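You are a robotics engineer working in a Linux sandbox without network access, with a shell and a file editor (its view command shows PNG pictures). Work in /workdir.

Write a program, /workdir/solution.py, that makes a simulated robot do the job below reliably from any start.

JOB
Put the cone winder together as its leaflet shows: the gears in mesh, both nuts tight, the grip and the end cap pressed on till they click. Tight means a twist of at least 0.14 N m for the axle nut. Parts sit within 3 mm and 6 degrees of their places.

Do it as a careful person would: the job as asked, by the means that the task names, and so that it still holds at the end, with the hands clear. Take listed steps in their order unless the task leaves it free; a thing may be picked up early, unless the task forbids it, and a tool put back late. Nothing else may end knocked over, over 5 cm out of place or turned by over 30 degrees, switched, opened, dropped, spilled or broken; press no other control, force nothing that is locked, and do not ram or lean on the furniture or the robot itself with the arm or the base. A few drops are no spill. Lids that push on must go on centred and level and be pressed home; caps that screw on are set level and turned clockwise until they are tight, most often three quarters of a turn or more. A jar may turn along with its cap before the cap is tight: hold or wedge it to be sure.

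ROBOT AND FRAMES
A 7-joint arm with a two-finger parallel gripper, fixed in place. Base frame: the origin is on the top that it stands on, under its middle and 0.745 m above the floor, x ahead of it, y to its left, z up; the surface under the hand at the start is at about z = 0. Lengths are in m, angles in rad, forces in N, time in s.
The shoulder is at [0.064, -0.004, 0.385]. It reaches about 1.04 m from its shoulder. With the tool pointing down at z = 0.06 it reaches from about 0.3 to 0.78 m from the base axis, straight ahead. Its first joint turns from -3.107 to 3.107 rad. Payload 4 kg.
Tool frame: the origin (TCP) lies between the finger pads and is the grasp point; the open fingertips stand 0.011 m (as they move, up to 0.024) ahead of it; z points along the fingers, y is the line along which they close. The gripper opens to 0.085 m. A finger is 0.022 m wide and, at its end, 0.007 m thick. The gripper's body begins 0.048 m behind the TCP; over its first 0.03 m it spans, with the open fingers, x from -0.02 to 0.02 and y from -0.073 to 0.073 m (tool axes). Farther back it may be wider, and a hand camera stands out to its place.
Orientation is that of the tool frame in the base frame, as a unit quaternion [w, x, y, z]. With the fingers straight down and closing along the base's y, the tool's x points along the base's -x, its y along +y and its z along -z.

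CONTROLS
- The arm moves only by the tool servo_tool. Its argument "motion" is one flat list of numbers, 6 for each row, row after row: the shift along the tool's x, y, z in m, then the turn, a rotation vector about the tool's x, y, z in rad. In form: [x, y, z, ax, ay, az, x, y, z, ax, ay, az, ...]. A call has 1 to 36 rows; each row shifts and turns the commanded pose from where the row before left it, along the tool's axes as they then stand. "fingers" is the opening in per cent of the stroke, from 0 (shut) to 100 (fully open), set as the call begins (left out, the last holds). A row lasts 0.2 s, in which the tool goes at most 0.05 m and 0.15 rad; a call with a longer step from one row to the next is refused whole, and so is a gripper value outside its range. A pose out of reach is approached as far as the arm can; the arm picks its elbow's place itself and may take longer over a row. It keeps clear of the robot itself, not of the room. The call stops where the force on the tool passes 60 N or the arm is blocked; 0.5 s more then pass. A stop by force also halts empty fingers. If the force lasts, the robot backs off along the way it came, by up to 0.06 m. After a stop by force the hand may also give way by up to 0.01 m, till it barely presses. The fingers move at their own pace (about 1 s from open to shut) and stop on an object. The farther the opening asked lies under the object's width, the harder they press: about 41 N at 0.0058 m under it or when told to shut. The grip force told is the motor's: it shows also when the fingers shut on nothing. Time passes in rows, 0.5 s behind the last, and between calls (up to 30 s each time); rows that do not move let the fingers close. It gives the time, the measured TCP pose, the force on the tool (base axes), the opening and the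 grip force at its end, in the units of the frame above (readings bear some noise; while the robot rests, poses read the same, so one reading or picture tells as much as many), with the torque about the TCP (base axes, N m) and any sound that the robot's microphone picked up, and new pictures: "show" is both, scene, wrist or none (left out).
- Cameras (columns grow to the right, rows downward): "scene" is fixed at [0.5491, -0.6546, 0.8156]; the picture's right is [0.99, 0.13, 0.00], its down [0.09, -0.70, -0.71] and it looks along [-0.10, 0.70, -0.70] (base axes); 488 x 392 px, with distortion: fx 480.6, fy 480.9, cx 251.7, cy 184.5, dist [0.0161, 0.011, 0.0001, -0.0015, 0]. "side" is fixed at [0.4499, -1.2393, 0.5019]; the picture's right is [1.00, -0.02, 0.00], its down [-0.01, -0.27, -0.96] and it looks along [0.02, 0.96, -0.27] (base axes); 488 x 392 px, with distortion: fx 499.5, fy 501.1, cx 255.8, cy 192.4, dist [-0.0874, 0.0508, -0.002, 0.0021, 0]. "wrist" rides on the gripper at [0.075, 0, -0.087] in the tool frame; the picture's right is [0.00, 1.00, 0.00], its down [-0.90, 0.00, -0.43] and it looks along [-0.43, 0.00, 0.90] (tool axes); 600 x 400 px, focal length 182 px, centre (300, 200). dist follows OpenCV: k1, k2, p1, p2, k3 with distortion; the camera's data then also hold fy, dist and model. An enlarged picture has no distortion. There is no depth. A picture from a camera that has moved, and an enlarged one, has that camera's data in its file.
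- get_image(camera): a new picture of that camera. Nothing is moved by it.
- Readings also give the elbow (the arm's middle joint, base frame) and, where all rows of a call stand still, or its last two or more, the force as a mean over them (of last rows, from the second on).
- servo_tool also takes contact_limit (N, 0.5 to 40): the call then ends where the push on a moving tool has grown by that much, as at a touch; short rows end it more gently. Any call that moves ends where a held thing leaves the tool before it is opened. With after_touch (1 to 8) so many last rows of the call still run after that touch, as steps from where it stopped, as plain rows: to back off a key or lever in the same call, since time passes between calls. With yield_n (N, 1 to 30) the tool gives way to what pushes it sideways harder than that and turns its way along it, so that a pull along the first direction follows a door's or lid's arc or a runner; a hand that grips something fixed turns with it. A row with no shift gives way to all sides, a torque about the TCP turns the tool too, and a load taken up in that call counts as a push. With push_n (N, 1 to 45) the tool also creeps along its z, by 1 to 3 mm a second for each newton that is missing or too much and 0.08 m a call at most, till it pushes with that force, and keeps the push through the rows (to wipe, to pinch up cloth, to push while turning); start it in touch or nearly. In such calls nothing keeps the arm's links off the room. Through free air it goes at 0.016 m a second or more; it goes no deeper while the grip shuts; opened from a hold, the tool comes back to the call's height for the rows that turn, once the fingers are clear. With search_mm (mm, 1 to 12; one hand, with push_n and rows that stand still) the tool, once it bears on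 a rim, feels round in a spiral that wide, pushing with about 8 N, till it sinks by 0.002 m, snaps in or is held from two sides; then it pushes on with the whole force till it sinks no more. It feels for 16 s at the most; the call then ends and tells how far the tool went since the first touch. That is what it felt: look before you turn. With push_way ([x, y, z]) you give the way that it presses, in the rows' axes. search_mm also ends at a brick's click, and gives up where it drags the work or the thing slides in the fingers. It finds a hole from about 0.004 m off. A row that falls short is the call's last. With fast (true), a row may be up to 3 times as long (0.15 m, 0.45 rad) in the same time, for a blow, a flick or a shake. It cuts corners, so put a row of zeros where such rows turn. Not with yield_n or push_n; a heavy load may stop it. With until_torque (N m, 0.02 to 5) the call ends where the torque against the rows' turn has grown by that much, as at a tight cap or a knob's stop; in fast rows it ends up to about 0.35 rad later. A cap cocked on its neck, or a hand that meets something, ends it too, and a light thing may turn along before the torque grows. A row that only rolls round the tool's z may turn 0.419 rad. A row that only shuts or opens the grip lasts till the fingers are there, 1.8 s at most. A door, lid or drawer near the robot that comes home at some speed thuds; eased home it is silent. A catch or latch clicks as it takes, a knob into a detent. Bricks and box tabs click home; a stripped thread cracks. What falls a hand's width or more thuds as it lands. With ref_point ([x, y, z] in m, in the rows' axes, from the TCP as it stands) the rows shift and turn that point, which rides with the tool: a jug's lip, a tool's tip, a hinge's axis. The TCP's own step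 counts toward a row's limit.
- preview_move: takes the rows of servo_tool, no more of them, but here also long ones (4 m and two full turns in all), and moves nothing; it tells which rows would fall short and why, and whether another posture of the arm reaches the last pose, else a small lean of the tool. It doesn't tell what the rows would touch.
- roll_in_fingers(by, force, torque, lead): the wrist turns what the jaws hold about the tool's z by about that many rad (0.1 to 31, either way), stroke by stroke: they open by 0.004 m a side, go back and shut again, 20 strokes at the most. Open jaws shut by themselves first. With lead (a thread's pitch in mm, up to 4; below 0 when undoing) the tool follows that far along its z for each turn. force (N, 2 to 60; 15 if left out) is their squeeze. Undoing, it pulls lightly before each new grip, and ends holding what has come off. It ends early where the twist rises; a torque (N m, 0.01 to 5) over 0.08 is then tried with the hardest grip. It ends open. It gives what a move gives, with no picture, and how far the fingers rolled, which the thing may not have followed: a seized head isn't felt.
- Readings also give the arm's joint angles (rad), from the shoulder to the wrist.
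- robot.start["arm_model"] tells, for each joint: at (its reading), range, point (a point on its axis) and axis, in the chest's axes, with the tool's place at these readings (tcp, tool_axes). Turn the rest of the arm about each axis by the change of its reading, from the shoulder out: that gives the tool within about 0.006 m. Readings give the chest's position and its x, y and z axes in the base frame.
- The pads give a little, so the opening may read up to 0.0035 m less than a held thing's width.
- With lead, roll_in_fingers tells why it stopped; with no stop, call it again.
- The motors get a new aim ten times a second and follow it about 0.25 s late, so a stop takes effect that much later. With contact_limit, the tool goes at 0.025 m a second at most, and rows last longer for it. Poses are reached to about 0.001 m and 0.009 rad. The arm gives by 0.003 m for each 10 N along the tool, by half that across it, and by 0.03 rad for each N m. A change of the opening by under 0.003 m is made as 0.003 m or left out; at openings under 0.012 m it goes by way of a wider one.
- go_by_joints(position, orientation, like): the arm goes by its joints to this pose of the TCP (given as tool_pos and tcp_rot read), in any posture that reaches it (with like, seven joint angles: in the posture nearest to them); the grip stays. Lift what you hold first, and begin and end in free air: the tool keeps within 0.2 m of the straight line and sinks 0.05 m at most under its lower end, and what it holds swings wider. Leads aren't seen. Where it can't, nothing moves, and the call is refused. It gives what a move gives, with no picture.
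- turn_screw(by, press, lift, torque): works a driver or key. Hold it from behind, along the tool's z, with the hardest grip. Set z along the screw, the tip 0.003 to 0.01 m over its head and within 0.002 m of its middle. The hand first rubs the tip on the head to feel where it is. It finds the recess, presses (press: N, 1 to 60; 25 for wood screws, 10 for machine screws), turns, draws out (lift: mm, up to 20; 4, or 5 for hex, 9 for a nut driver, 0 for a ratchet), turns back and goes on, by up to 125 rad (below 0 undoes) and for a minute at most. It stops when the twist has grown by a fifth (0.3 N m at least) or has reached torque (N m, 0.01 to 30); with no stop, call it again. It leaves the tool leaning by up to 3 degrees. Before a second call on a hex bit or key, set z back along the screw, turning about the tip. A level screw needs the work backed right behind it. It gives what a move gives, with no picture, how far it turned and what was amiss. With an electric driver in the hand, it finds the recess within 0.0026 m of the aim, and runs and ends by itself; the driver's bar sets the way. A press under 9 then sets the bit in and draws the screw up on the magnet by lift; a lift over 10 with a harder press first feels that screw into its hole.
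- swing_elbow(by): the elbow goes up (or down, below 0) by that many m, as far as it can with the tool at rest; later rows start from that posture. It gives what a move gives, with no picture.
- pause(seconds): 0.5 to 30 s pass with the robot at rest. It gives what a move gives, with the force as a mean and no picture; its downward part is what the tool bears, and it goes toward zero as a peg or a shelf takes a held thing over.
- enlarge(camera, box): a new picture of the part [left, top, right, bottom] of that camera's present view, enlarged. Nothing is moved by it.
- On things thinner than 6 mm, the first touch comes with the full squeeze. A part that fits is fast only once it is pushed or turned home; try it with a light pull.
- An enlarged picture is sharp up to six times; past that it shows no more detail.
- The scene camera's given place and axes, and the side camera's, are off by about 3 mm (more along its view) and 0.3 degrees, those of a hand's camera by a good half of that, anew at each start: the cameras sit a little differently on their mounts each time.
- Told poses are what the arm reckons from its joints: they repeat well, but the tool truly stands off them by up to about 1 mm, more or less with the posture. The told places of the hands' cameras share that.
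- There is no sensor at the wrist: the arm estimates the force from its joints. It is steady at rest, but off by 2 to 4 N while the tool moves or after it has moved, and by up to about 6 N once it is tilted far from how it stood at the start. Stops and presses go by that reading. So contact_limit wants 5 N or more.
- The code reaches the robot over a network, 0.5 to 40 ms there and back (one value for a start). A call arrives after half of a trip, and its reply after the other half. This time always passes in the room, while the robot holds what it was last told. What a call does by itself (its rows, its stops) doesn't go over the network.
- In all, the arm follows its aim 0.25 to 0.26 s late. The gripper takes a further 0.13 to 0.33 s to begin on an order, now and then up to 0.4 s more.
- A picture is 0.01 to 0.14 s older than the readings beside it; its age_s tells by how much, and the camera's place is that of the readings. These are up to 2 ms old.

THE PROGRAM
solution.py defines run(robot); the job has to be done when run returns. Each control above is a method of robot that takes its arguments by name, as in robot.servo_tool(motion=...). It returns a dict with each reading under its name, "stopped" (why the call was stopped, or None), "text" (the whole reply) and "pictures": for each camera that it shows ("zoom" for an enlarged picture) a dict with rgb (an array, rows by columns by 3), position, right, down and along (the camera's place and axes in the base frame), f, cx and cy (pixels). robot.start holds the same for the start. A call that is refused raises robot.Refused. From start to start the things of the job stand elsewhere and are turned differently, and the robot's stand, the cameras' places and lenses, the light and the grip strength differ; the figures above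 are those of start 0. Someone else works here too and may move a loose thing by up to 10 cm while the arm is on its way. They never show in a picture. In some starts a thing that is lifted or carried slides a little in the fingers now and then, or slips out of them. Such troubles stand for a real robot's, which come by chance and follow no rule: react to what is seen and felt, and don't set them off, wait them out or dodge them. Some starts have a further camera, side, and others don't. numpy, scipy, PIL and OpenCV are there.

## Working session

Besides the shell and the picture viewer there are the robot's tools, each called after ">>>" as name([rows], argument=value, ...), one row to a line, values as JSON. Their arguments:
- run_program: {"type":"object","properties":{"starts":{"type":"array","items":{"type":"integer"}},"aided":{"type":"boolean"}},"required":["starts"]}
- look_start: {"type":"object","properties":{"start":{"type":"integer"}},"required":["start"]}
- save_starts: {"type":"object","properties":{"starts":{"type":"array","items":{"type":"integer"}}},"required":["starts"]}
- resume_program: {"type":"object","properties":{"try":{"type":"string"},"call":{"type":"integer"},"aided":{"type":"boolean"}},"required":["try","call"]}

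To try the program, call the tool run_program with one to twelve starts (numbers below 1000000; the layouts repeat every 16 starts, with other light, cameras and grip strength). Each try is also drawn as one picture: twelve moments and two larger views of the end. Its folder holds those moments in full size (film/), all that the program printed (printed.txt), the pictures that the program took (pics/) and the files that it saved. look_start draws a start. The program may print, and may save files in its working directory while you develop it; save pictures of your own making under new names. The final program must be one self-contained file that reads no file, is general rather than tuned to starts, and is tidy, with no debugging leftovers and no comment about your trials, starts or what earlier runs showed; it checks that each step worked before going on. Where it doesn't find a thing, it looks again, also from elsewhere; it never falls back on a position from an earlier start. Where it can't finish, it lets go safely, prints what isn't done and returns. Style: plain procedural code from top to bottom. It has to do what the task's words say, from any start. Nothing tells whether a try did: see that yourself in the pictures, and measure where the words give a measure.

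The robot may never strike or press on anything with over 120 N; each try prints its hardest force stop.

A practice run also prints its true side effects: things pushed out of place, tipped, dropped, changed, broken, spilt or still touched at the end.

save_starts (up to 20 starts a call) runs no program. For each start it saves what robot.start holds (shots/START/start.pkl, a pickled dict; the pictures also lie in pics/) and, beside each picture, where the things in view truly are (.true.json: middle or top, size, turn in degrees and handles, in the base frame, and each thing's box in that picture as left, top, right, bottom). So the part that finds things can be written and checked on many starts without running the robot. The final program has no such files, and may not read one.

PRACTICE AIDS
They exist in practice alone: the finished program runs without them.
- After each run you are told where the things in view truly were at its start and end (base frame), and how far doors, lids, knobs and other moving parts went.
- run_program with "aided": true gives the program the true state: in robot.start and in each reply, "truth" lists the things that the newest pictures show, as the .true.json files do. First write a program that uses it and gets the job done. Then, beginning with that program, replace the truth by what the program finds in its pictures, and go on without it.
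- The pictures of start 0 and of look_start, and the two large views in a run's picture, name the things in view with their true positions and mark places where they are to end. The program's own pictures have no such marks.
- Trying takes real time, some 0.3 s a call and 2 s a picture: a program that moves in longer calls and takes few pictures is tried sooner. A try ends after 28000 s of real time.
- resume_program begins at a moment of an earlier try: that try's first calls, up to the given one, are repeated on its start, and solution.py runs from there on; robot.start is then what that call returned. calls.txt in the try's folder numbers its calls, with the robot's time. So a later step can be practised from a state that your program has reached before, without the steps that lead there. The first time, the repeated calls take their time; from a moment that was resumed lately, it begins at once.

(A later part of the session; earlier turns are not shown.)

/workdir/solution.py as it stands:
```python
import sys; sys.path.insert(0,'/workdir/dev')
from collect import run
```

```bash
cd /workdir; ls; ls src dev runs 2>/dev/null; cat build.py; wc -l src/*.py dev/*.py
```

```text
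build.py
dev
mont.py
p.sh
pics
runs
shots
solution.py
src
start0
tr.py
dev:
__pycache__
act.py
ba0.py
cal0.pkl
collect.py
core.py
dims.pkl
dims.py
dims2.py
dims3.py
e1.py
e2.py
e3.py
e4.py
e5.py
lib.py
lib0.py
s1.pkl
s2.pkl
s3.pkl
s4.pkl
s5.pkl
s6.pkl
state.pkl
sv.py
util.py
vis0.py
wrap.py

runs:
002_start0
003_start1
004_start0
005_start0
006_start0
007_start7
008_start7
009_start7
010_start7
011_start7
012_start9
013_start9
014_start10
015_start10
016_start10
017_start10
018_start10
019_start10
020_start10
021_start0
022_start16
022_start17
023_start18
023_start19
023_start20
023_start21
023_start22
023_start23
023_start24
023_start30

src:
10_geometry.py
20_kit.py
30_match.py
40_arm.py
50_camera.py
60_board.py
70_find.py
"""python3 build.py final | dev NAME : builds /workdir/dev/lib.py from src and writes solution.py"""
import glob,sys,re
s=''.join(open(f).read() for f in sorted(glob.glob('/workdir/src/*.py')))
s=s.rstrip('\n')+'\n'
open('/workdir/dev/lib.py','w').write(s)
if len(sys.argv)>1 and sys.argv[1]=='final': open('/workdir/solution.py','w').write(s)
elif len(sys.argv)>2: open('/workdir/solution.py','w').write(f"import sys; sys.path.insert(0,'/workdir/dev')\nfrom {sys.argv[2]} import run\n")
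   149 src/10_geometry.py
    75 src/20_kit.py
   129 src/30_match.py
   175 src/40_arm.py
    54 src/50_camera.py
    88 src/60_board.py
   102 src/70_find.py
   174 dev/act.py
    57 dev/ba0.py
    11 dev/collect.py
   141 dev/core.py
    96 dev/dims.py
    14 dev/dims2.py
    11 dev/dims3.py
    17 dev/e1.py
    23 dev/e2.py
    53 dev/e3.py
    22 dev/e4.py
    14 dev/e5.py
   771 dev/lib.py
    55 dev/lib0.py
    12 dev/sv.py
     7 dev/util.py
    92 dev/vis0.py
    27 dev/wrap.py
  2369 total
```

```bash
cd /workdir; cat src/10_*.py src/20_*.py src/30_*.py
```

```text
"""Puts the cone winder together as its leaflet shows.

The hand camera finds the base board and the loose parts by matching the outlines of
their models to its pictures. Each part is then picked up, measured in the fingers and
lowered on to its pin, and every step is checked by feel and by sight.

Poses are 4 x 4 matrices in the base frame. A part's own origin is the middle of its
underside; the board's is its middle at table height, with y towards the leaflet.
"""
from types import SimpleNamespace

import cv2
import numpy as np
from numpy.linalg import inv, norm
from scipy.optimize import least_squares
from scipy.spatial import cKDTree
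from scipy.spatial.transform import Rotation

MM = 0.001
PI = np.pi

# What the program knows at present about the robot and the things on the table.
now = SimpleNamespace()


# ---------------------------------------------------------------- poses

def pose(place=(0, 0, 0), turn=(0, 0, 0)):
    T = np.eye(4)
    T[:3, :3] = cv2.Rodrigues(np.array(turn, float))[0]
    T[:3, 3] = place
    return T


def level(place=(0, 0, 0), yaw=0.0):
    return pose(place, (0, 0, yaw))


def spun(T, angle):
    return T @ level(yaw=angle)


def raised(T, height):
    return pose((0, 0, height)) @ T


def apply(T, points):
    return np.asarray(points) @ T[:3, :3].T + T[:3, 3]


def turn_of(T):
    return Rotation.from_matrix(T[:3, :3]).as_rotvec()


def yaw_of(T):
    """The bearing of a pose's x axis, read from its y axis, which stays level in a tilt."""
    return np.arctan2(-T[0, 1], T[1, 1])


def lean_of(T):
    return np.arccos(np.clip(T[2, 2], -1, 1))


def apart(A, B):
    return norm(A[:2, 3] - B[:2, 3])


def hand_pose(place, yaw, tilt=0.0):
    """The fingers down, the camera's side towards `yaw`, tilted about the line they close along."""
    return level(place, yaw) @ pose(turn=(PI, 0, 0)) @ pose(turn=(0, tilt, 0))


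def heading(angle):
    return np.array([np.cos(angle), np.sin(angle), 0.0])


def wrap(angle, period=2 * PI):
    return (angle + period / 2) % period - period / 2


# ---------------------------------------------------------------- shapes (drawn in mm)

def lathe(profile, at=(0, 0), sides=32):
    """A turned shape, as rings of points, from a list of (radius, height)."""
    a = np.arange(sides) * 2 * PI / sides
    rings = [np.c_[at[0] + r * np.cos(a), at[1] + r * np.sin(a), 0 * a + z] for r, z in profile]
    return np.array(rings) * MM


def prism(corners, foot, top):
    rim = np.array(corners, float)
    core = rim.mean(0) + (rim - rim.mean(0)) * 0.01
    rings = ((core, foot), (rim, foot), (rim, top), (core, top))
    return np.array([np.c_[ring, np.full(len(rim), z)] for ring, z in rings]) * MM


def block(x, y, foot, top, at=(0, 0)):
    return prism(np.array([(-x, -y), (x, -y), (x, y), (-x, y)]) + at, foot, top)


def gear(teeth, top):
    pitch = 1.6 * teeth
    flank = [(pitch - 3.55, 2.4), (pitch - 0.2, 2.25), (pitch + 3.05, 0.85)]
    tooth = [(r, -half) for r, half in flank] + flank[::-1]
    angles = np.arange(teeth) * 2 * PI / teeth
    return prism([r * heading(a + half / r)[:2] for a in angles for r, half in tooth], 0, top)


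def stepped_pin(at, shoulder, top):
    return lathe([(4, 18), (4, shoulder - 0.6), (3.4, shoulder), (3, shoulder),
                  (3, top - 1), (2, top), (0.1, top)], at, 24)


def solid(*shapes, spacing=1.5 * MM):
    """A model for matching: its faces, and points along its edges with the faces beside them."""
    quads, normals, edges = [], [], []
    for V in shapes:
        W = np.roll(V, -1, 1)
        Q = np.stack([V[:-1], W[:-1], W[1:], V[1:]], 2)
        N = np.cross(Q[:, :, 2] - Q[:, :, 0], Q[:, :, 3] - Q[:, :, 1])
        N /= norm(N, axis=-1, keepdims=True) + 1e-15
        quads.append(Q.reshape(-1, 4, 3))
        normals.append(N.reshape(-1, 3))
        edges.append(np.stack([V[1:-1], W[1:-1], N[:-1], N[1:]], 2).reshape(-1, 4, 3))
        edges.append(np.stack([V[:-1], V[1:], np.roll(N, 1, 1), N], 2).reshape(-1, 4, 3))
    E = np.concatenate(edges)
    E = E[np.sum(E[:, 2] * E[:, 3], 1) < 0.99999]
    length = norm(E[:, 1] - E[:, 0], axis=1)
    count = np.maximum(1, np.round(length / spacing)).astype(int)
    share = np.concatenate([(np.arange(n) + 0.5) / n for n in count])[:, None]
    E, length, count = (np.repeat(v, count, 0) for v in (E, length, count))
    return SimpleNamespace(
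        quads=np.concatenate(quads), normals=np.concatenate(normals),
        points=E[:, 0] + share * (E[:, 1] - E[:, 0]), along=(E[:, 1] - E[:, 0]) / length[:, None],
        faces=E[:, 2:], length=length / count, crease=np.sum(E[:, 2] * E[:, 3], 1) < 0.8)


def skin(*shapes, spacing=4 * MM):
    """Points spread over the surface of shapes, for measuring clearances."""
    points = []
    for V in shapes:
        W = np.roll(V, -1, 1)
        for a, b, c, d in np.stack([V[:-1], W[:-1], V[1:], W[1:]], 2).reshape(-1, 4, 3):
            u = np.linspace(0, 1, 2 + int(max(norm(b - a), norm(d - c)) / spacing))[:, None, None]
            v = np.linspace(0, 1, 2 + int(norm(c - a) / spacing))[:, None]
            points.append(((a + (b - a) * u) * (1 - v) + (c + (d - c) * u) * v).reshape(-1, 3))
    points = np.concatenate(points)
    return points[np.unique(np.round(points / spacing), axis=0, return_index=True)[1]]


# ---------------------------------------------------------------- the kit

AXLE_1, AXLE_2, AXLE_3 = (-88, 0), (-7.4, 0), (44.2, 0)
ROLLER_PIN, DOWELS, CRANK_PIN = (112, -30), (112, 27), (-37, 0)

PINS = [stepped_pin(AXLE_1, 53.5, 64.3), stepped_pin(AXLE_2, 53.5, 64.3),
        lathe([(4, 18), (4, 65.6), (2.8, 66.8), (0.1, 66.8)], AXLE_3, 24),
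        stepped_pin(ROLLER_PIN, 43.2, 51.7)]
PINS += [lathe([(3, 18), (3, 29.5), (2, 30.5), (0.1, 30.5)], np.add(DOWELS, (0, y)), 24)
         for y in (-11, 11)]
SCREWS = [lathe([(4.5, 17), (4.5, 17.6), (3.5, 18.6), (0.1, 18.6)], (x, y), 24)
          for x in (-138.2, 138.2) for y in (-48.15, 48.15)]
BOARD_MODEL = solid(*PINS, *SCREWS)
BOARD_SKIN = skin(block(150, 60, 0, 18), *PINS)

# The leaflet leans back from its foot edge, which is its origin.
LEAFLET = apply(pose(turn=(-0.471, 0, 0)), block(210, 0.5, 0, 297))
LEAFLET_MODEL = solid(LEAFLET, spacing=5 * MM)
LEAFLET_SKIN = skin(LEAFLET, spacing=6 * MM)

PIN_ON_CRANK = lathe([(4, 12), (4, 35), (3, 36), (0.1, 36)], CRANK_PIN, 24)
PIN_ON_CRANK_MODEL = solid(PIN_ON_CRANK)
GUIDE_EYE = apply(pose((0, 0, 0.0963), (0, PI / 2, 0)), lathe(
    [(7.85 + 2.67 * np.cos(a), 2.67 * np.sin(a)) for a in np.linspace(-PI, PI, 13)], sides=24))
GUIDE_HOLES = [lathe([(3.5, 16.22), (3.4, 16.22), (3.4, 15)], (0, y), 16) for y in (-11, 11)]


def kind_of(name, shapes, tint, width, reach, repeats=0, squeeze=7):
    """A kind of part. Its tint is its colour against the table's (see `tints`). The fingertips
    go down to `reach` mm above its underside, where it is `width` mm wide, and close by `squeeze`
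    mm more. Its outline `repeats` so often in a full turn (0: it is round)."""
    points = skin(*shapes)
    return SimpleNamespace(
        name=name, model=solid(*shapes), skin=points, tint=np.array(tint), repeats=repeats,
        width=width * MM, reach=reach * MM, squeeze=squeeze * MM,
        height=max(shape[..., 2].max() for shape in shapes), radius=norm(points[:, :2], axis=1).max())


COLLAR = kind_of(
    "collar", [lathe([(0.1, 0), (10, 0), (10, 9.5), (9.5, 10), (4.25, 10), (4.25, 1)])],
    tint=(0.03, 0.01, 0.45), width=20, reach=2.5)
CRANK = kind_of(
    "crank gear", [gear(32, 12), lathe([(15, 12), (15, 24), (4.2, 24), (4.2, 12)]), PIN_ON_CRANK],
    tint=(0.1, -0.17, 0.3), width=30, reach=14, repeats=32)
IDLER = kind_of(
    "idler gear", [gear(18, 12), lathe([(12, 12), (12, 24), (4.25, 24), (4.25, 12)])],
    tint=(0.33, -0.21, -0.45), width=24, reach=14, repeats=18)
NUT = kind_of(
    "nut", [lathe([(0.1, 0), (7, 0), (7, 4.5), (11, 4.5), (11, 12.4), (10.4, 13), (3.2, 13), (3.2, 1)])],
    tint=(0.22, -0.85, -0.2), width=22, reach=3.5)
GRIP = kind_of(
    "grip", [lathe([(0.1, 0), (8.3, 0), (8.3, 24), (11.2, 35.5), (11.2, 38), (10.4, 44), (9.2, 46.7),
                    (6.8, 48), (0.1, 48)])],
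    tint=(0.96, -0.17, -0.65), width=23, reach=20)
SPINDLE = kind_of(
    "spindle", [gear(14, 14), lathe([(0.1, 15.6), (27.2, 15.6), (27.2, 19.2), (22.6, 19.2),
                                     (12.75, 94.7), (8.1, 99.2), (0.1, 99.2)])],
    tint=(0.17, -0.28, 0.05), width=34.6, reach=60, repeats=14)
ROLLER = kind_of(
    "roller", [lathe([(0.1, 0), (13, 0), (13, 7.2), (9.2, 9.5), (9.2, 14.5), (13, 16.8), (13, 23.2),
                      (12.2, 24), (4.15, 24), (4.15, 1)])],
    tint=(-0.34, 0.21, -0.3), width=26, reach=3)
CAP = kind_of(
    "end cap", [lathe([(0.1, 0), (9, 0), (9, 11), (8.55, 12.05), (7.5, 12.5), (0.1, 12.5)])],
    tint=(0.02, 0.02, -0.85), width=18, reach=2.5)
GUIDE = kind_of(
    "yarn guide", [block(10.9, 19.8, 0, 16.2), block(6.8, 6.7, 16.2, 86.8), GUIDE_EYE, *GUIDE_HOLES],
    tint=(0.4, -0.26, -0.9), width=13.6, reach=45, repeats=2)
CONE = kind_of(
    "cone", [lathe([(0.1, 0), (25.4, 0), (10.5, 110.3), (8.4, 110.3), (10.4, 95)])],
    tint=(-0.19, -0.33, -0.4), width=29, reach=80, squeeze=3)
KINDS = [COLLAR, CRANK, IDLER, NUT, GRIP, SPINDLE, ROLLER, CAP, GUIDE, CONE]
KIT = KINDS + [COLLAR, COLLAR, NUT]


# ---------------------------------------------------------------- matching models to pictures

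def pixels(picture, points):
    seen = apply(inv(picture.T), points)
    return seen[..., :2] / np.maximum(seen[..., 2:], 1e-3) * picture.f + picture.centre


def inside(picture, uv, margin):
    return (uv > margin).all(-1) & (uv < np.array(picture.rgb.shape[1::-1]) - 1 - margin).all(-1)


def sample(image, uv):
    uv = uv.astype(np.float32)
    return cv2.remap(image, uv[..., 0], uv[..., 1], cv2.INTER_LINEAR)


def hidden(model, eye, points):
    """Which points the model hides from the eye; all in the model's own frame."""
    height = np.sum((eye - model.quads[:, 0]) * model.normals, 1)
    front = height > 0
    quads, rays = model.quads[front] - eye, points - eye
    sides = np.cross(quads, np.roll(quads, -1, 1))
    hit = rays @ model.normals[front].T + height[front] < -0.3 * MM
    for k in range(4):
        hit &= rays @ sides[:, k].T <= 0
    return hit.any(1)


def outline(model, T, picture, covers=()):
    """The edge points of a model at pose T that a picture shows: where they are on the model
    and in the picture, their normals there, and the length in pixels that each stands for."""
    eye = picture.T[:3, 3]
    own_eye = apply(inv(T), eye)
    facing = np.einsum("ijk,ik->ij", model.faces, own_eye - model.points) > 0
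    i = np.flatnonzero((facing[:, 0] != facing[:, 1]) | (facing[:, 0] & model.crease))
    i = i[inside(picture, pixels(picture, apply(T, model.points[i])), 3)]
    for cover, U in [*picture.fingers, *covers, (model, T)]:
        i = i[~hidden(cover, apply(inv(U), eye), apply(inv(U) @ T, model.points[i]))]
    points = model.points[i]
    uv = pixels(picture, apply(T, points))
    step = (pixels(picture, apply(T, points + 1e-4 * model.along[i])) - uv) * 1e4
    scale = norm(step, axis=1) + 1e-9
    return SimpleNamespace(points=points, uv=uv, weight=scale * model.length[i],
                           normal=np.c_[-step[:, 1], step[:, 0]] / scale[:, None])


def contrast(picture, uv, normal, blur):
    """How steeply the picture changes at uv (edge points by trials), across and along the edge."""
    if blur not in picture.slopes:
        image = cv2.GaussianBlur(np.sqrt(picture.rgb.astype(np.float32) + 4), (0, 0), blur)
        picture.slopes[blur] = [cv2.Sobel(image, cv2.CV_32F, *way, scale=blur / 8)
                                for way in ((1, 0), (0, 1))]
    gx, gy = (sample(slope, uv) for slope in picture.slopes[blur])
    nx, ny = normal.T[:, :, None, None].astype(np.float32)
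    return norm(gx * nx + gy * ny, axis=-1), norm(gy * nx - gx * ny, axis=-1)


def best_shift(picture, edge, reach, step=2.0, blur=1.5):
    """The best agreement (up to 1) of an outline with the picture's edges within `reach`
    pixels, and the shift that gives it."""
    if len(edge.uv) < 8:
        return 0.0, np.zeros(2)
    some = slice(None, None, len(edge.uv) // (150 if reach else 2000) + 1)
    steps = np.arange(-reach, reach + 0.1, step)
    shifts = np.stack(np.meshgrid(steps, steps), -1).reshape(-1, 2)
    across, along = contrast(picture, edge.uv[some, None] + shifts, edge.normal[some], blur)
    agreement = (across ** 2 - along ** 2) / (across ** 2 + along ** 2 + 0.12 ** 2)
    score = np.average(agreement * (0.6 + 0.4 * across / (across + 0.6)), 0, edge.weight[some])
    return score.max(), shifts[np.argmax(score)]


def match_score(model, T, picture, covers=()):
    return best_shift(picture, outline(model, T, picture, covers), 0, blur=1.2)[0]


def nearest_edges(picture, uv, normal, reach):
    """The nearest edge along each normal, in pixels, and how far it can be trusted."""
    steps = np.arange(-reach - 0.5, reach + 0.6, 0.5)
    across, along = contrast(picture, uv[:, None] + steps[:, None] * normal[:, None], normal, 1.0)
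    before, here, after = across[:, :-2], across[:, 1:-1], across[:, 2:]
    peak = (here >= before) & (here > after) & (here > 1.5 * along[:, 1:-1])
    merit = peak * here / (here + 0.25) * np.exp(-(steps[1:-1] / reach) ** 2)
    best = np.arange(len(uv)), np.argmax(merit, 1)
    a, b, c = before[best], here[best], after[best]
    offset = steps[1:-1][best[1]] + 0.25 * np.clip((a - c) / (a - 2 * b + c - 1e-9), -1, 1)
    return offset, (merit[best] > 0) * b ** 2 / (b ** 2 + 0.15 ** 2)


def fit(model, T, pictures, spread, covers=(), search=0, reaches=(5, 3, 2.5), frame=None):
    """Draws a model's pose T to the edges in the pictures. `spread` tells how far it may be off
    along and about the axes of `frame`; six more numbers do the same for the camera's mount.
    Returns the pose, its score and the correction of the mount."""
    frame = pose(T[:3, 3]) if frame is None else frame
    spread = np.r_[spread, np.zeros(12 - len(spread))]
    free = np.eye(12)[spread > 0] * spread

    def corrected(x):
        change = x @ free
        moved = frame @ pose(change[:3], change[3:6]) @ inv(frame) @ T
        return moved, pose(change[6:9], change[9:])

    def as_seen(x):
        moved, mount = corrected(x)
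        return [p.eye @ inv(p.eye @ mount) @ moved for p in pictures]

    def misfit(x):
        misses = np.concatenate([
            trust * np.sum((pixels(picture, apply(U, edge.points)) - edge.uv) * edge.normal, 1)
            for picture, U, (edge, trust) in zip(pictures, as_seen(x), found)])
        soft = np.sign(misses) * reach / 3 * np.sqrt(np.log1p((misses * 3 / reach) ** 2))
        return np.r_[soft, 2 * x]

    x = np.zeros(len(free))
    for reach in reaches:
        found = []
        for picture, U in zip(pictures, as_seen(x)):
            edge, trust = outline(model, U, picture, covers), 0.0
            if len(edge.uv) >= 8:
                if search:
                    edge.uv = edge.uv + best_shift(picture, edge, search)[1]
                offset, trust = nearest_edges(picture, edge.uv, edge.normal, reach)
                edge.uv = edge.uv + offset[:, None] * edge.normal
            found.append((edge, np.sqrt(trust * np.minimum(edge.weight, 6) / 6)))
        x, search = least_squares(misfit, x, max_nfev=10, method="lm").x, 0
    score = np.mean([match_score(model, U, p, covers) for p, U in zip(pictures, as_seen(x))])
    moved, mount = corrected(x)
    return moved, score, mount
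```

```bash
cd /workdir; cat src/40_*.py src/50_*.py
```

```text
# ---------------------------------------------------------------- the arm

SHOULDER = np.array([0.06, 0.0, 0.385])
UPPER_ARM, FOREARM, WRIST_TO_TCP = 0.4208, 0.3143, 0.3095
FULL_GAP = 0.085
OVER_PARTS, OVER_LEAFLETS = 0.125, 0.29


def tool():
    w, x, y, z = now.reading["tcp_rot"]
    return pose(now.reading["tool_pos"], Rotation.from_quat([x, y, z, w]).as_rotvec())


def bearing_of(point):
    return np.arctan2(point[1] - SHOULDER[1], point[0] - SHOULDER[0])


def fingertip(gap):
    """How far the fingertips stand ahead of the TCP at an opening."""
    return np.sqrt(0.0571 ** 2 - (gap / 2 - 0.005) ** 2) - 0.0325


def hand_skin(gap):
    """Points on the fingers, the gripper, the camera and the wrist, in the tool frame."""
    tip, half = fingertip(gap), gap / 2
    rib = np.array([(0.011, half, tip), (0.011, half + 0.007, tip), (0.011, half + 0.013, tip - 0.007),
                    (0.014, half + 0.014, tip - 0.037), (0.015, half + 0.033, tip - 0.045),
                    (0.02, 0.066 + gap / 12, -0.07), (0.02, 0.06 + gap / 6, -0.09)])
    rib = np.concatenate([np.linspace(a, b, 2 + int(norm(b - a) / 0.005)) for a, b in zip(rib, rib[1:])])
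    points = [rib * (x, y, 1) for x in (-1, -0.5, 0, 0.5, 1) for y in (-1, 1)]
    for back, front, side, z in ((0.04, 0.097, 0.015, -0.08), (-0.055, -0.03, 0.02, -0.08),
                                 (-0.02, 0.02, 0.03, -0.048), (0.03, 0.075, 0.048, -0.137)):
        points.append([(x, y, z) for x in np.arange(back, front + 0.004, 0.007)
                       for y in np.linspace(-side, side, 7)])
    for radius, z in ((0.04, -0.1), (0.047, -0.15), (0.047, -0.2), (0.05, -0.25), (0.06, -0.3)):
        points.append([radius * heading(a) + (0, 0, z) for a in np.arange(0, 2 * PI, 0.3)])
    return np.concatenate(points)


def forward(joints):
    """The tool's pose and the arm's Jacobian at these joint angles."""
    arm = now.robot.start["arm_model"]
    T, axes = pose(now.robot.start["chest position"]), []
    for angle, point, axis in zip(np.subtract(joints, arm["at"]), arm["point"], arm["axis"]):
        axes.append((apply(T, point), T[:3, :3] @ axis))
        T = T @ pose(point, np.multiply(axis, angle)) @ pose(np.negative(point))
    end = pose(arm["tcp"])
    end[:3, :3] = np.transpose(arm["tool_axes"])
    T = T @ end
    points, axes = np.array(axes).transpose(1, 0, 2)
    return T, np.c_[np.cross(axes, T[:3, 3] - points), axes].T


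def rough_posture(T):
    """Joint angles for T with the elbow straight over the arm's line; None if it is too near or far."""
    wrist = apply(T, (0, 0, -WRIST_TO_TCP)) - SHOULDER
    span, bearing = norm(wrist), np.arctan2(wrist[1], wrist[0])
    if not 0.25 < span < 0.73:
        return None
    shoulder = np.arccos(wrist[2] / span) - np.arccos(
        (UPPER_ARM ** 2 + span ** 2 - FOREARM ** 2) / (2 * UPPER_ARM * span))
    elbow = np.arccos((span ** 2 - UPPER_ARM ** 2 - FOREARM ** 2) / (2 * UPPER_ARM * FOREARM))
    pitch = np.arctan2(T[:3, 2] @ heading(bearing), T[2, 2]) % (2 * PI)
    roll = wrap(yaw_of(T) + PI - bearing)
    return np.array([bearing, shoulder, 0, elbow, 0, pitch - shoulder - elbow, roll])


def roughly_in_reach(T):
    joints = rough_posture(T)
    return joints is not None and 0.4 < joints[3] < 2.46 and abs(joints[6]) < 2.75


def posture(T):
    """Joint angles that reach T without flipping the wrist; None if there are none."""
    joints = rough_posture(T)
    for _ in range(0 if joints is None else 12):
        U, J = forward(joints)
        miss = np.r_[T[:3, 3] - U[:3, 3], turn_of(T @ inv(U))]
        if np.abs(miss).max() < 1e-3:
            return joints if np.all(np.abs(joints) < (3, 2.1, 1.2, 2.52, 1.5, 2, 3.03)) else None
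        joints = joints + J.T @ np.linalg.solve(J @ J.T + 1e-5 * np.eye(6), miss)
    return None


def rows_for(poses):
    steps = [inv(A) @ B for A, B in zip([now.aim, *poses], poses)]
    return [float(v) for step in steps for v in (*step[:3, 3], *turn_of(step))]


def servo(poses, **options):
    """Takes the tool through poses. True if it got to the last one."""
    for first in range(0, len(poses), 36):
        some = poses[first:first + 36]
        now.reading = now.robot.servo_tool(motion=rows_for(some), **options)
        now.aim = some[-1]
        if now.reading["stopped"] or "push_n" in options or norm((tool() - now.aim)[:3, 3]) > 0.004:
            now.aim = tool()
            return False
    return True


def line_to(T, step):
    shift, turn = (T - now.aim)[:3, 3], turn_of(inv(now.aim) @ T)
    count = max(1, int(np.ceil(max(norm(shift) / step, norm(turn) / 0.12))))
    return [pose(shift * t) @ now.aim @ pose(turn=turn * t) for t in np.arange(1, count + 1) / count]


def move(T, step=0.03):
    return servo(line_to(T, step) + [T])


def feel_to(T, limit=8):
    """Goes slowly to T, or until the tool touches something. True if it got there."""
    if servo(line_to(T, 0.004) + [T], contact_limit=limit):
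        return True
    now.aim[:3, :3] = T[:3, :3]
    return False


def would_reach(*poses):
    return "every row is in reach" in now.robot.preview_move(motion=rows_for(poses))["text"]


def set_fingers(gap):
    servo([now.aim], fingers=float(np.clip(gap / FULL_GAP * 100, 0, 100)))


def hop(T, joints):
    """Goes by the joints to T, in the given posture."""
    x, y, z, w = Rotation.from_matrix(T[:3, :3]).as_quat()
    try:
        now.reading = now.robot.go_by_joints(
            position=T[:3, 3].tolist(), orientation=[w, x, y, z], like=joints.tolist())
    except now.robot.Refused:
        return move(T)
    now.aim = tool() if now.reading["stopped"] else T
    return not now.reading["stopped"]


def obstacles(but=None):
    """Everything known that the hand must keep clear of."""
    points = [apply(part.T, part.kind.skin) for part in now.parts
              if part is not but and part is not now.held]
    points += [apply(T, shape) for T, shape in now.fixtures]
    return cKDTree(np.concatenate([np.zeros((1, 3)), *points]))


def clearance(tree, points, enough):
    return min(enough, tree.query(points, distance_upper_bound=enough)[0].min())


def travel(T):
    """Goes up, across and down to T, as low as is clear of everything. True if it got there."""
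    start, tree = now.aim, obstacles()
    body = hand_skin(now.reading["finger_gap"])
    if now.held:
        body = np.r_[body, apply(now.grasp, now.held.kind.skin[::3])]
    for height in np.arange(0.14, 0.46, 0.02):
        ends = [raised(U, max(0, height - U[2, 3])) for U in (start, T)]
        first, last = (posture(U) for U in ends)
        if last is None:
            continue
        first = np.array(now.reading["joint angles"]) if first is None else first
        count = 2 + int(np.max(np.abs(last - first) / ((0.03,) * 6 + (0.15,))))
        path = [(forward(joints)[0], joints) for joints in np.linspace(first, last, count)]
        swept = np.concatenate([apply(U, body) for U, _ in path])
        if swept[:, 2].min() > now.headroom and clearance(tree, swept, 0.02) >= 0.02:
            break
    else:
        return False
    if ends[0][2, 3] > start[2, 3] and not move(ends[0]):
        return False
    return all(hop(*leg) for leg in [*path[25:-5:25], (ends[1], last)]) and move(T)


# ---------------------------------------------------------------- the cameras

def picture_from(shot):
    T = pose(shot["position"])
    T[:3, :3] = np.transpose([shot["right"], shot["down"], shot["along"]])
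    return SimpleNamespace(T=T, f=shot["f"], centre=np.array([shot["cx"], shot["cy"]]) - 0.5,
                           rgb=shot["rgb"], slopes={}, fingers=[])


def snap(point, span):
    """An enlarged picture from the hand camera that shows `span` m around a point."""
    whole, hand = picture_from(now.robot.start["pictures"]["wrist"]), tool()
    whole.T = hand @ now.mount
    size = np.array(whole.rgb.shape[1::-1])
    half = size / 2 * np.clip(span / norm(point - whole.T[:3, 3]) * whole.f / size[1], 1 / 6, 1)
    middle = np.clip(pixels(whole, point), half, size - half)
    reply = now.robot.enlarge(camera="wrist", box=[*map(float, np.r_[middle - half, middle + half])])
    picture = picture_from(reply["pictures"]["zoom"])
    picture.T[:3, 3] -= now.camera_error[:3, 3]
    picture.T[:3, :3] = now.camera_error[:3, :3].T @ picture.T[:3, :3]
    picture.eye = whole.T @ now.mount_error
    picture.T = picture.eye @ inv(whole.T) @ picture.T
    gap = now.reading["finger_gap"] / MM
    tip = fingertip(gap * MM) / MM
    blocks = [block(12.5, 9, tip - 60, tip + 1.2, (0, side * (gap / 2 + 8.2))) for side in (-1, 1)]
    picture.hand, picture.fingers = hand, [(solid(*blocks, spacing=1), hand)]
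    return picture


def ground(centre, half, step, height=0.0):
    """A square grid of points at one height, rows along y."""
    marks = np.arange(-half, half, step)
    x, y = np.meshgrid(centre[0] + marks, centre[1] + marks)
    return np.stack([x, y, 0 * x + height], -1)


def in_view(picture, points):
    """Which points lie in the picture and, for the hand camera, ahead of the fingers."""
    seen = inside(picture, pixels(picture, points), 1)
    if picture.fingers:
        rays = (points - picture.eye[:3, 3]) @ picture.hand[:3, :3]
        seen &= rays[..., 0] > -0.55 * rays[..., 2]
    return seen


def look_down(point, height=0.32, turn=0.0):
    """Takes the hand camera over a point; for a far one the hand leans out towards it."""
    bearing, distance = bearing_of(point), norm((point - SHOULDER)[:2])
    tilt = np.clip(2 * (distance - 0.62), 0, 0.4) * np.cos(turn)
    reach = np.clip(distance - 0.04 * np.cos(turn) - 0.2 * abs(tilt), 0.26, 0.62 + 0.2 * abs(tilt))
    place = SHOULDER * (1, 1, 0) + reach * heading(bearing) + (0, 0, height)
    return travel(hand_pose(place, bearing + turn, tilt))
```

```bash
cd /workdir; cat src/60_*.py src/70_*.py; cat dev/wrap.py dev/collect.py dev/sv.py; cat /tmp/a.py
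```

```text
# ---------------------------------------------------------------- finding the board

def board_guesses(picture, centre, half, step):
    """Where a picture shows an evenly warm-coloured slab of the board's size, best first."""
    points = ground(centre, half, step, 0.018)
    seen = in_view(picture, points)
    rgb = sample(picture.rgb, pixels(picture, points) * seen[..., None]).astype(np.float32) + 6
    warmth = np.clip(np.log(rgb[..., 0] ** 2 / rgb[..., 1] / rgb[..., 2]), 0, 1.5)
    warmth = np.where(seen, warmth, 0.5).astype(np.float32)
    patch, scores = ground((0, 0), 0.19, step), []
    yaws = np.radians(np.arange(0, 180, 3))
    for yaw in yaws:
        x, y, _ = np.abs(apply(level(yaw=-yaw), patch)).transpose(2, 0, 1)
        slab = (x < 0.15) & (y < 0.06)
        rim = (x < 0.175) & (y < 0.085) & ~slab
        mean, square, around = (cv2.filter2D(image, -1, np.float32(mask / mask.sum()))
                                for image, mask in ((warmth, slab), (warmth ** 2, slab), (warmth, rim)))
        scores.append(mean - around - np.sqrt(np.abs(square - mean ** 2)))
    best, yaw, guesses = np.max(scores, 0), yaws[np.argmax(scores, 0)], []
    while len(guesses) < 2 and best.max() > 0.1:
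        cell = np.unravel_index(np.argmax(best), best.shape)
        guesses.append(level(points[cell] * (1, 1, 0), yaw[cell]))
        best[norm(points - points[cell], axis=-1) < 0.15] = 0
    return guesses


def measure_board(guess):
    """Pictures the board's pins with the hand turned four ways. That gives the board's pose and
    the errors of the hand camera's told place. None if it is not the board."""
    centre = guess[:3, 3]
    now.camera_error = now.mount_error = pose()
    if not look_down(centre):
        return None
    guess = board_guesses(snap(centre, 0.45), centre, 0.25, 0.002)
    if not guess:
        return None
    board, hands, told, pictures = guess[0], [], [], []
    now.headroom = OVER_PARTS
    for turn in (np.arange(4) - 1.5) * PI / 2:
        if not travel(hand_pose(raised(board, 0.17)[:3, 3], bearing_of(board[:3, 3]) + turn)):
            return None
        hands.append(tool())
        told.append(picture_from(now.robot.get_image(camera="wrist")["pictures"]["wrist"]).T)
        pictures += [snap(apply(board, (x, 0, 0.035)), 0.13) for x in (-0.08, 0.08)]

    def average(poses):
        turn = Rotation.from_matrix([T[:3, :3] for T in poses]).mean().as_rotvec()
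        return pose(np.mean([T[:3, 3] for T in poses], 0), turn)

    now.mount = average([inv(hand) @ camera for hand, camera in zip(hands, told)])
    error = average([camera @ inv(hand @ now.mount) for hand, camera in zip(hands, told)])
    error[:3, 3] = np.mean([(camera - hand @ now.mount)[:3, 3] for hand, camera in zip(hands, told)], 0)
    for picture in pictures:
        picture.T[:3, 3] -= error[:3, 3]
        picture.T[:3, :3] = error[:3, :3].T @ picture.T[:3, :3]
    spread = [0.01, 0.01, 0, 0, 0, 0.05]
    board = max((fit(BOARD_MODEL, spun(board, yaw), pictures, spread, search=40, reaches=(6,))
                 for yaw in (0, PI)), key=lambda found: found[1])[0]
    board = fit(BOARD_MODEL, board, pictures, spread, search=16, reaches=(6,))[0]
    board, score, mount_error = fit(BOARD_MODEL, board, pictures, spread + [0.002] * 3 + [0.003] * 3,
                                    search=16, reaches=(6, 4, 3, 2.5))
    if score < 0.35:
        return None
    now.camera_error, now.mount_error = error, mount_error
    return board


def find_board():
    """Looks for the board in the scene camera's picture, then with the hand camera all round."""
    size = now.robot.start["pictures"]["scene"]["rgb"].shape
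    for bearing in (None, 0.0, -0.9, 0.9, -1.8, 1.8):
        now.headroom = OVER_LEAFLETS
        if bearing is None:
            reply = now.robot.enlarge(camera="scene", box=[0, 0, size[1], size[0]])
            picture = picture_from(reply["pictures"]["zoom"])
        elif look_down(SHOULDER + 0.42 * heading(bearing), 0.42):
            picture = snap(tool()[:3, 3] * (1, 1, 0), 2.0)
        else:
            continue
        for guess in board_guesses(picture, SHOULDER, 0.9, 0.005):
            if 0.3 < norm((guess[:3, 3] - SHOULDER)[:2]) < 0.72:
                now.headroom = OVER_LEAFLETS
                board = measure_board(guess)
                if board is not None:
                    return board
    raise RuntimeError("the base board was not found")


# ---------------------------------------------------------------- finding the parts

def tints(rgb):
    """Red over green, blue over green and brightness, as logarithms."""
    red, green, blue = np.moveaxis(np.log(rgb.astype(np.float32) + 8), -1, 0)
    return np.stack([red - green, blue - green, (red + green + blue) / 3], -1)


def table_tint(picture):
    """The colour of the table round the board."""
    points = ground(now.board[:3, 3], 0.25, 0.005)
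    x, y, _ = np.abs(apply(inv(now.board), points)).transpose(2, 0, 1)
    beside = in_view(picture, points) & (x < 0.2) & (y > 0.07) & (y < 0.14)
    return np.median(sample(tints(picture.rgb), pixels(picture, points))[beside], 0)


def scale_of(picture):
    """Pixels to the metre at the table."""
    return picture.f * -picture.T[2, 2] / picture.T[2, 3]


def against_table(picture):
    """The picture's tints less those of the table around each pixel."""
    tint = tints(cv2.GaussianBlur(picture.rgb, (0, 0), 0.8)) - now.table
    grey = np.float32(norm(tint[..., :2], axis=-1) < 0.07) + 1e-4
    blur = 0.02 * scale_of(picture)
    tint[..., 2] -= (cv2.GaussianBlur(tint[..., 2] * grey, (0, 0), blur)
                     / cv2.GaussianBlur(grey, (0, 0), blur))
    return tint


def likeness(kind, tint):
    """How much each pixel looks like a kind of part, from 0 to 1."""
    hue, brightness = kind.tint[:2], kind.tint[2]
    depth = norm(hue)
    if depth < 0.1:
        plain = np.exp(-0.5 * (norm(tint[..., :2] - hue, axis=-1) / 0.08) ** 2)
        return plain * np.clip(2 * tint[..., 2] / brightness - 0.4, 0, 1)
    along, across = tint[..., :2] @ hue / depth, tint[..., :2] @ (-hue[1], hue[0]) / depth
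    return np.exp(-0.5 * ((np.log(np.maximum(along / depth, 0.01)) / 0.5) ** 2
                          + (across / (0.03 + 0.15 * depth)) ** 2
                          + ((tint[..., 2] - brightness) / 0.6) ** 2))


def silhouette(model, T, picture):
    mask = np.zeros(picture.rgb.shape[:2], np.uint8)
    for quad in np.round(np.clip(pixels(picture, apply(T, model.quads)), -9e3, 9e3)).astype(np.int32):
        cv2.fillConvexPoly(mask, quad, 1)
    return mask > 0


def cast(picture, uv, height):
    """The points at a height that pixels look at."""
    rays = np.concatenate([(uv - picture.centre) / picture.f, 1 + 0 * uv[..., :1]], -1) @ picture.T[:3, :3].T
    return picture.T[:3, 3] + rays * (height - picture.T[2, 3]) / np.minimum(rays[..., 2:], -1e-3)


def best_of(model, poses, picture, search, covers=()):
    """Of several poses, the one whose outline matches best, shifted level to its match."""
    score, shift, T = max(((*best_shift(picture, outline(model, T, picture, covers), search), T)
                           for T in poses), key=lambda found: found[0])
    middle = apply(T, model.points.mean(0))
    return pose(cast(picture, pixels(picture, middle) + shift, middle[2]) - middle) @ T, score


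def spins(kind, T):
    """A pose turned about the part's axis in steps, over one repeat of its outline."""
    if not kind.repeats:
        return [T]
    steps = 18 if kind is GUIDE else 6
    return [spun(T, a * 2 * PI / kind.repeats) for a in np.arange(steps) / steps - 0.5]


def sightings(picture, kinds):
    """The standing parts of these kinds that a picture seems to show, with their scores."""
    tint, scale, found = against_table(picture), scale_of(picture), []
    rows, columns = np.indices(picture.rgb.shape[:2])
    usable = in_view(picture, cast(picture, np.stack([columns, rows], -1), 0))
    for model, T in [(LEAFLET_MODEL, now.leaflet)]:
        usable &= ~silhouette(model, T, picture)
    for kind in kinds:
        alike = np.float32(likeness(kind, tint) * usable)
        size = scale * max(kind.radius, 0.2 * kind.height)
        blobs = cv2.GaussianBlur(alike, (0, 0), 0.5 * size) - cv2.GaussianBlur(alike, (0, 0), 1.5 * size)
        for _ in range(2 + 2 * sum(other is kind for other in KIT)):
            row, column = np.unravel_index(np.argmax(blobs), blobs.shape)
            if blobs[row, column] < 0.08:
                break
            cv2.circle(blobs, (int(column), int(row)), int(2 * size), 0, -1)
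            place = cast(picture, np.array([column, row]), 0.5 * kind.height)
            search = 2 * int(0.4 * size + 2)
            T, score = best_of(kind.model, spins(kind, level(place * (1, 1, 0))), picture, search)
            if score < 0.25:
                continue
            T, score, _ = fit(kind.model, T, [picture], [0.005, 0.005, 0, 0, 0, 0.1 * (kind.repeats > 0)],
                              reaches=(3, 2.5))
            if in_view(picture, apply(T, kind.skin)).mean() > 0.8:
                found.append(SimpleNamespace(kind=kind, T=T, score=score,
                                             colour=alike[silhouette(kind.model, T, picture)].mean()))
    return found

import numpy as np, pickle, time, cv2, lib
from lib import *
from PIL import Image
NAMES={'white spacer collar':COLLAR,'large crank gear':CRANK,'dark idler gear':IDLER,'geared spindle':SPINDLE,'empty green card cone':CONE,'yarn guide':GUIDE,'blue tension roller':ROLLER,'axle nut':NUT,'red crank grip':GRIP,'black end cap':CAP}
def log(*a):
    with open('log.txt','a') as f: print(*a,file=f)
class Logged:
    def __init__(s,robot): s.r=robot; s.start=robot.start; s.Refused=robot.Refused; s.n=0; s.truth=robot.start.get('truth'); s.all=list(s.truth or [])
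    def __getattr__(s,name):
        def call(**kw):
            show={k:(v if k not in('motion','position','orientation','like','box') else len(v)//6 if k=='motion' else '') for k,v in kw.items() if k not in('position','orientation','like','box')}
            try: r=getattr(s.r,name)(**kw)
            except s.Refused as e: log('REFUSED',name,show,e); raise
            s.n+=1
            if r.get('truth') is not None: s.truth=r['truth']
            skip=('chest','elbow','joints','tcp_rot','mean force','moment')
            log(s.n,name,show,'' if name in('enlarge','get_image') else ' | '.join(l for l in r['text'].split('\n') if not l.startswith(skip)).replace('wrist_force','F').replace('finger_','').replace('gripper_force','grip').replace('joint angles','q').replace('tool_pos','p').replace('clock','t'))
            return r
        return call
def draw(pic,items,k=1):
    im=cv2.resize(pic.rgb,None,fx=k,fy=k,interpolation=cv2.INTER_CUBIC)
    for model,T,covers in items:
        for u in outline(model,T,pic,covers).uv: cv2.circle(im,tuple(int(round(v)) for v in ((u+.5)*k-.5)*8),5,(255,0,255),-1,cv2.LINE_AA,3)
    return im
count=[0]
def dump(im):
    count[0]+=1; Image.fromarray(im).save(f"dbg_{count[0]:03d}.jpg",quality=90); return count[0]
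from wrap import *
def run(robot):
    robot=Logged(robot)
    now.robot=robot; now.reading=robot.start; now.aim=tool(); now.parts=[]; now.fixtures=[]; now.held=None
    now.mount=inv(tool())@picture_from(robot.start['pictures']['wrist']).T
    B=find_board(); log('board',B[:3,3].round(4),np.degrees(yaw_of(B)).round(2),'mount',now.mount[:3,3].round(4),(now.mount_error[:3,3]*1e3).round(2),(turn_of(now.mount_error)*1e3).round(2),now.reading['clock'])
    now.headroom=OVER_LEAFLETS; out=[]; T={}
    for x,y in ((-.22,-.2),(0,-.2),(.22,-.2),(.22,.1),(0,.05),(-.22,.1)):
        P=apply(B,(x,y,0)); ok=look_down(P); out.append((P,snap(P,.42),robot.truth))
        if not ok: print('no look',x,y)
    pickle.dump((B,out),open('survey.pkl','wb'))
from wrap import *
import glob,sys
sys.path.insert(0,'/workdir'); import tr,os
os.chdir('/workdir')
def surveys(pat='runs/02[23]*/survey.pkl'):
    for f in sorted(glob.glob(pat)):
        s=int(f.split('start')[1].split('/')[0]); B,out=pickle.load(open(f,'rb'))
        yield s,B,[p for _,p,_ in out],[(NAMES[t['name']],level((*t['centre'][:2],0),np.radians(t['yaw']))) for t in tr.truth(s%16) if t['name'] in NAMES]
def silhouette(model,T,pic):
    m=np.zeros(pic.rgb.shape[:2],np.uint8)
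    for q in np.round(pixels(pic,apply(T,model.quads))).astype(np.int32): cv2.fillConvexPoly(m,q,1)
    return m
import sys; sys.path.insert(0,'/workdir/dev')
from sv import *
np.set_printoptions(precision=2,suppress=True,linewidth=200)
R=[]
for s,B,pics,truth in surveys():
    now.board=B; now.table=table_tint(pics[4]); t=time.time()
    L=B@pose((0,.146,0)); now.leaflet,sc,_=fit(LEAFLET_MODEL,L,pics[3:],[.02,.02,0,0,0,.05],search=20,reaches=(6,4,3))
    D=inv(B)@now.leaflet
    F=[f for p in pics for f in sightings(p,KINDS)]
    for f in F:
        d,k=min(((apart(f.T,T),k.name) for k,T in truth)); R.append((s,f.kind.name,k if d<.006 else 'near' if d<.03 else 'none',f.score,f.colour,d,apply(inv(B),f.T[:3,3])[:2]))
    print(s,'leaf',D[:2,3]*1e3,round(np.degrees(yaw_of(D)),1),round(sc,2),round(time.time()-t),'best',[(k.name[:4],round(max([f.score for f in F if f.kind is k and apart(f.T,T)<.006],default=0),2)) for k,T in truth if max([f.score for f in F if f.kind is k and apart(f.T,T)<.006],default=0)<.55])
pickle.dump(R,open('/tmp/R.pkl','wb'))
for k in KINDS:
    tp=np.array([r[3:6] for r in R if r[1]==k.name==r[2]]); print(k.name,len(tp),'score',np.percentile(tp[:,0],(0,10,50)),'col',np.percentile(tp[:,1],(0,10,50)),'err',np.percentile(tp[:,2]*1e3,(50,100)))
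    print('    FP',[(r[0],r[2][:5],round(r[3],2),round(float(r[4]),2)) for r in sorted(R,key=lambda r:-r[3]) if r[1]==k.name!=r[2]][:7])
```

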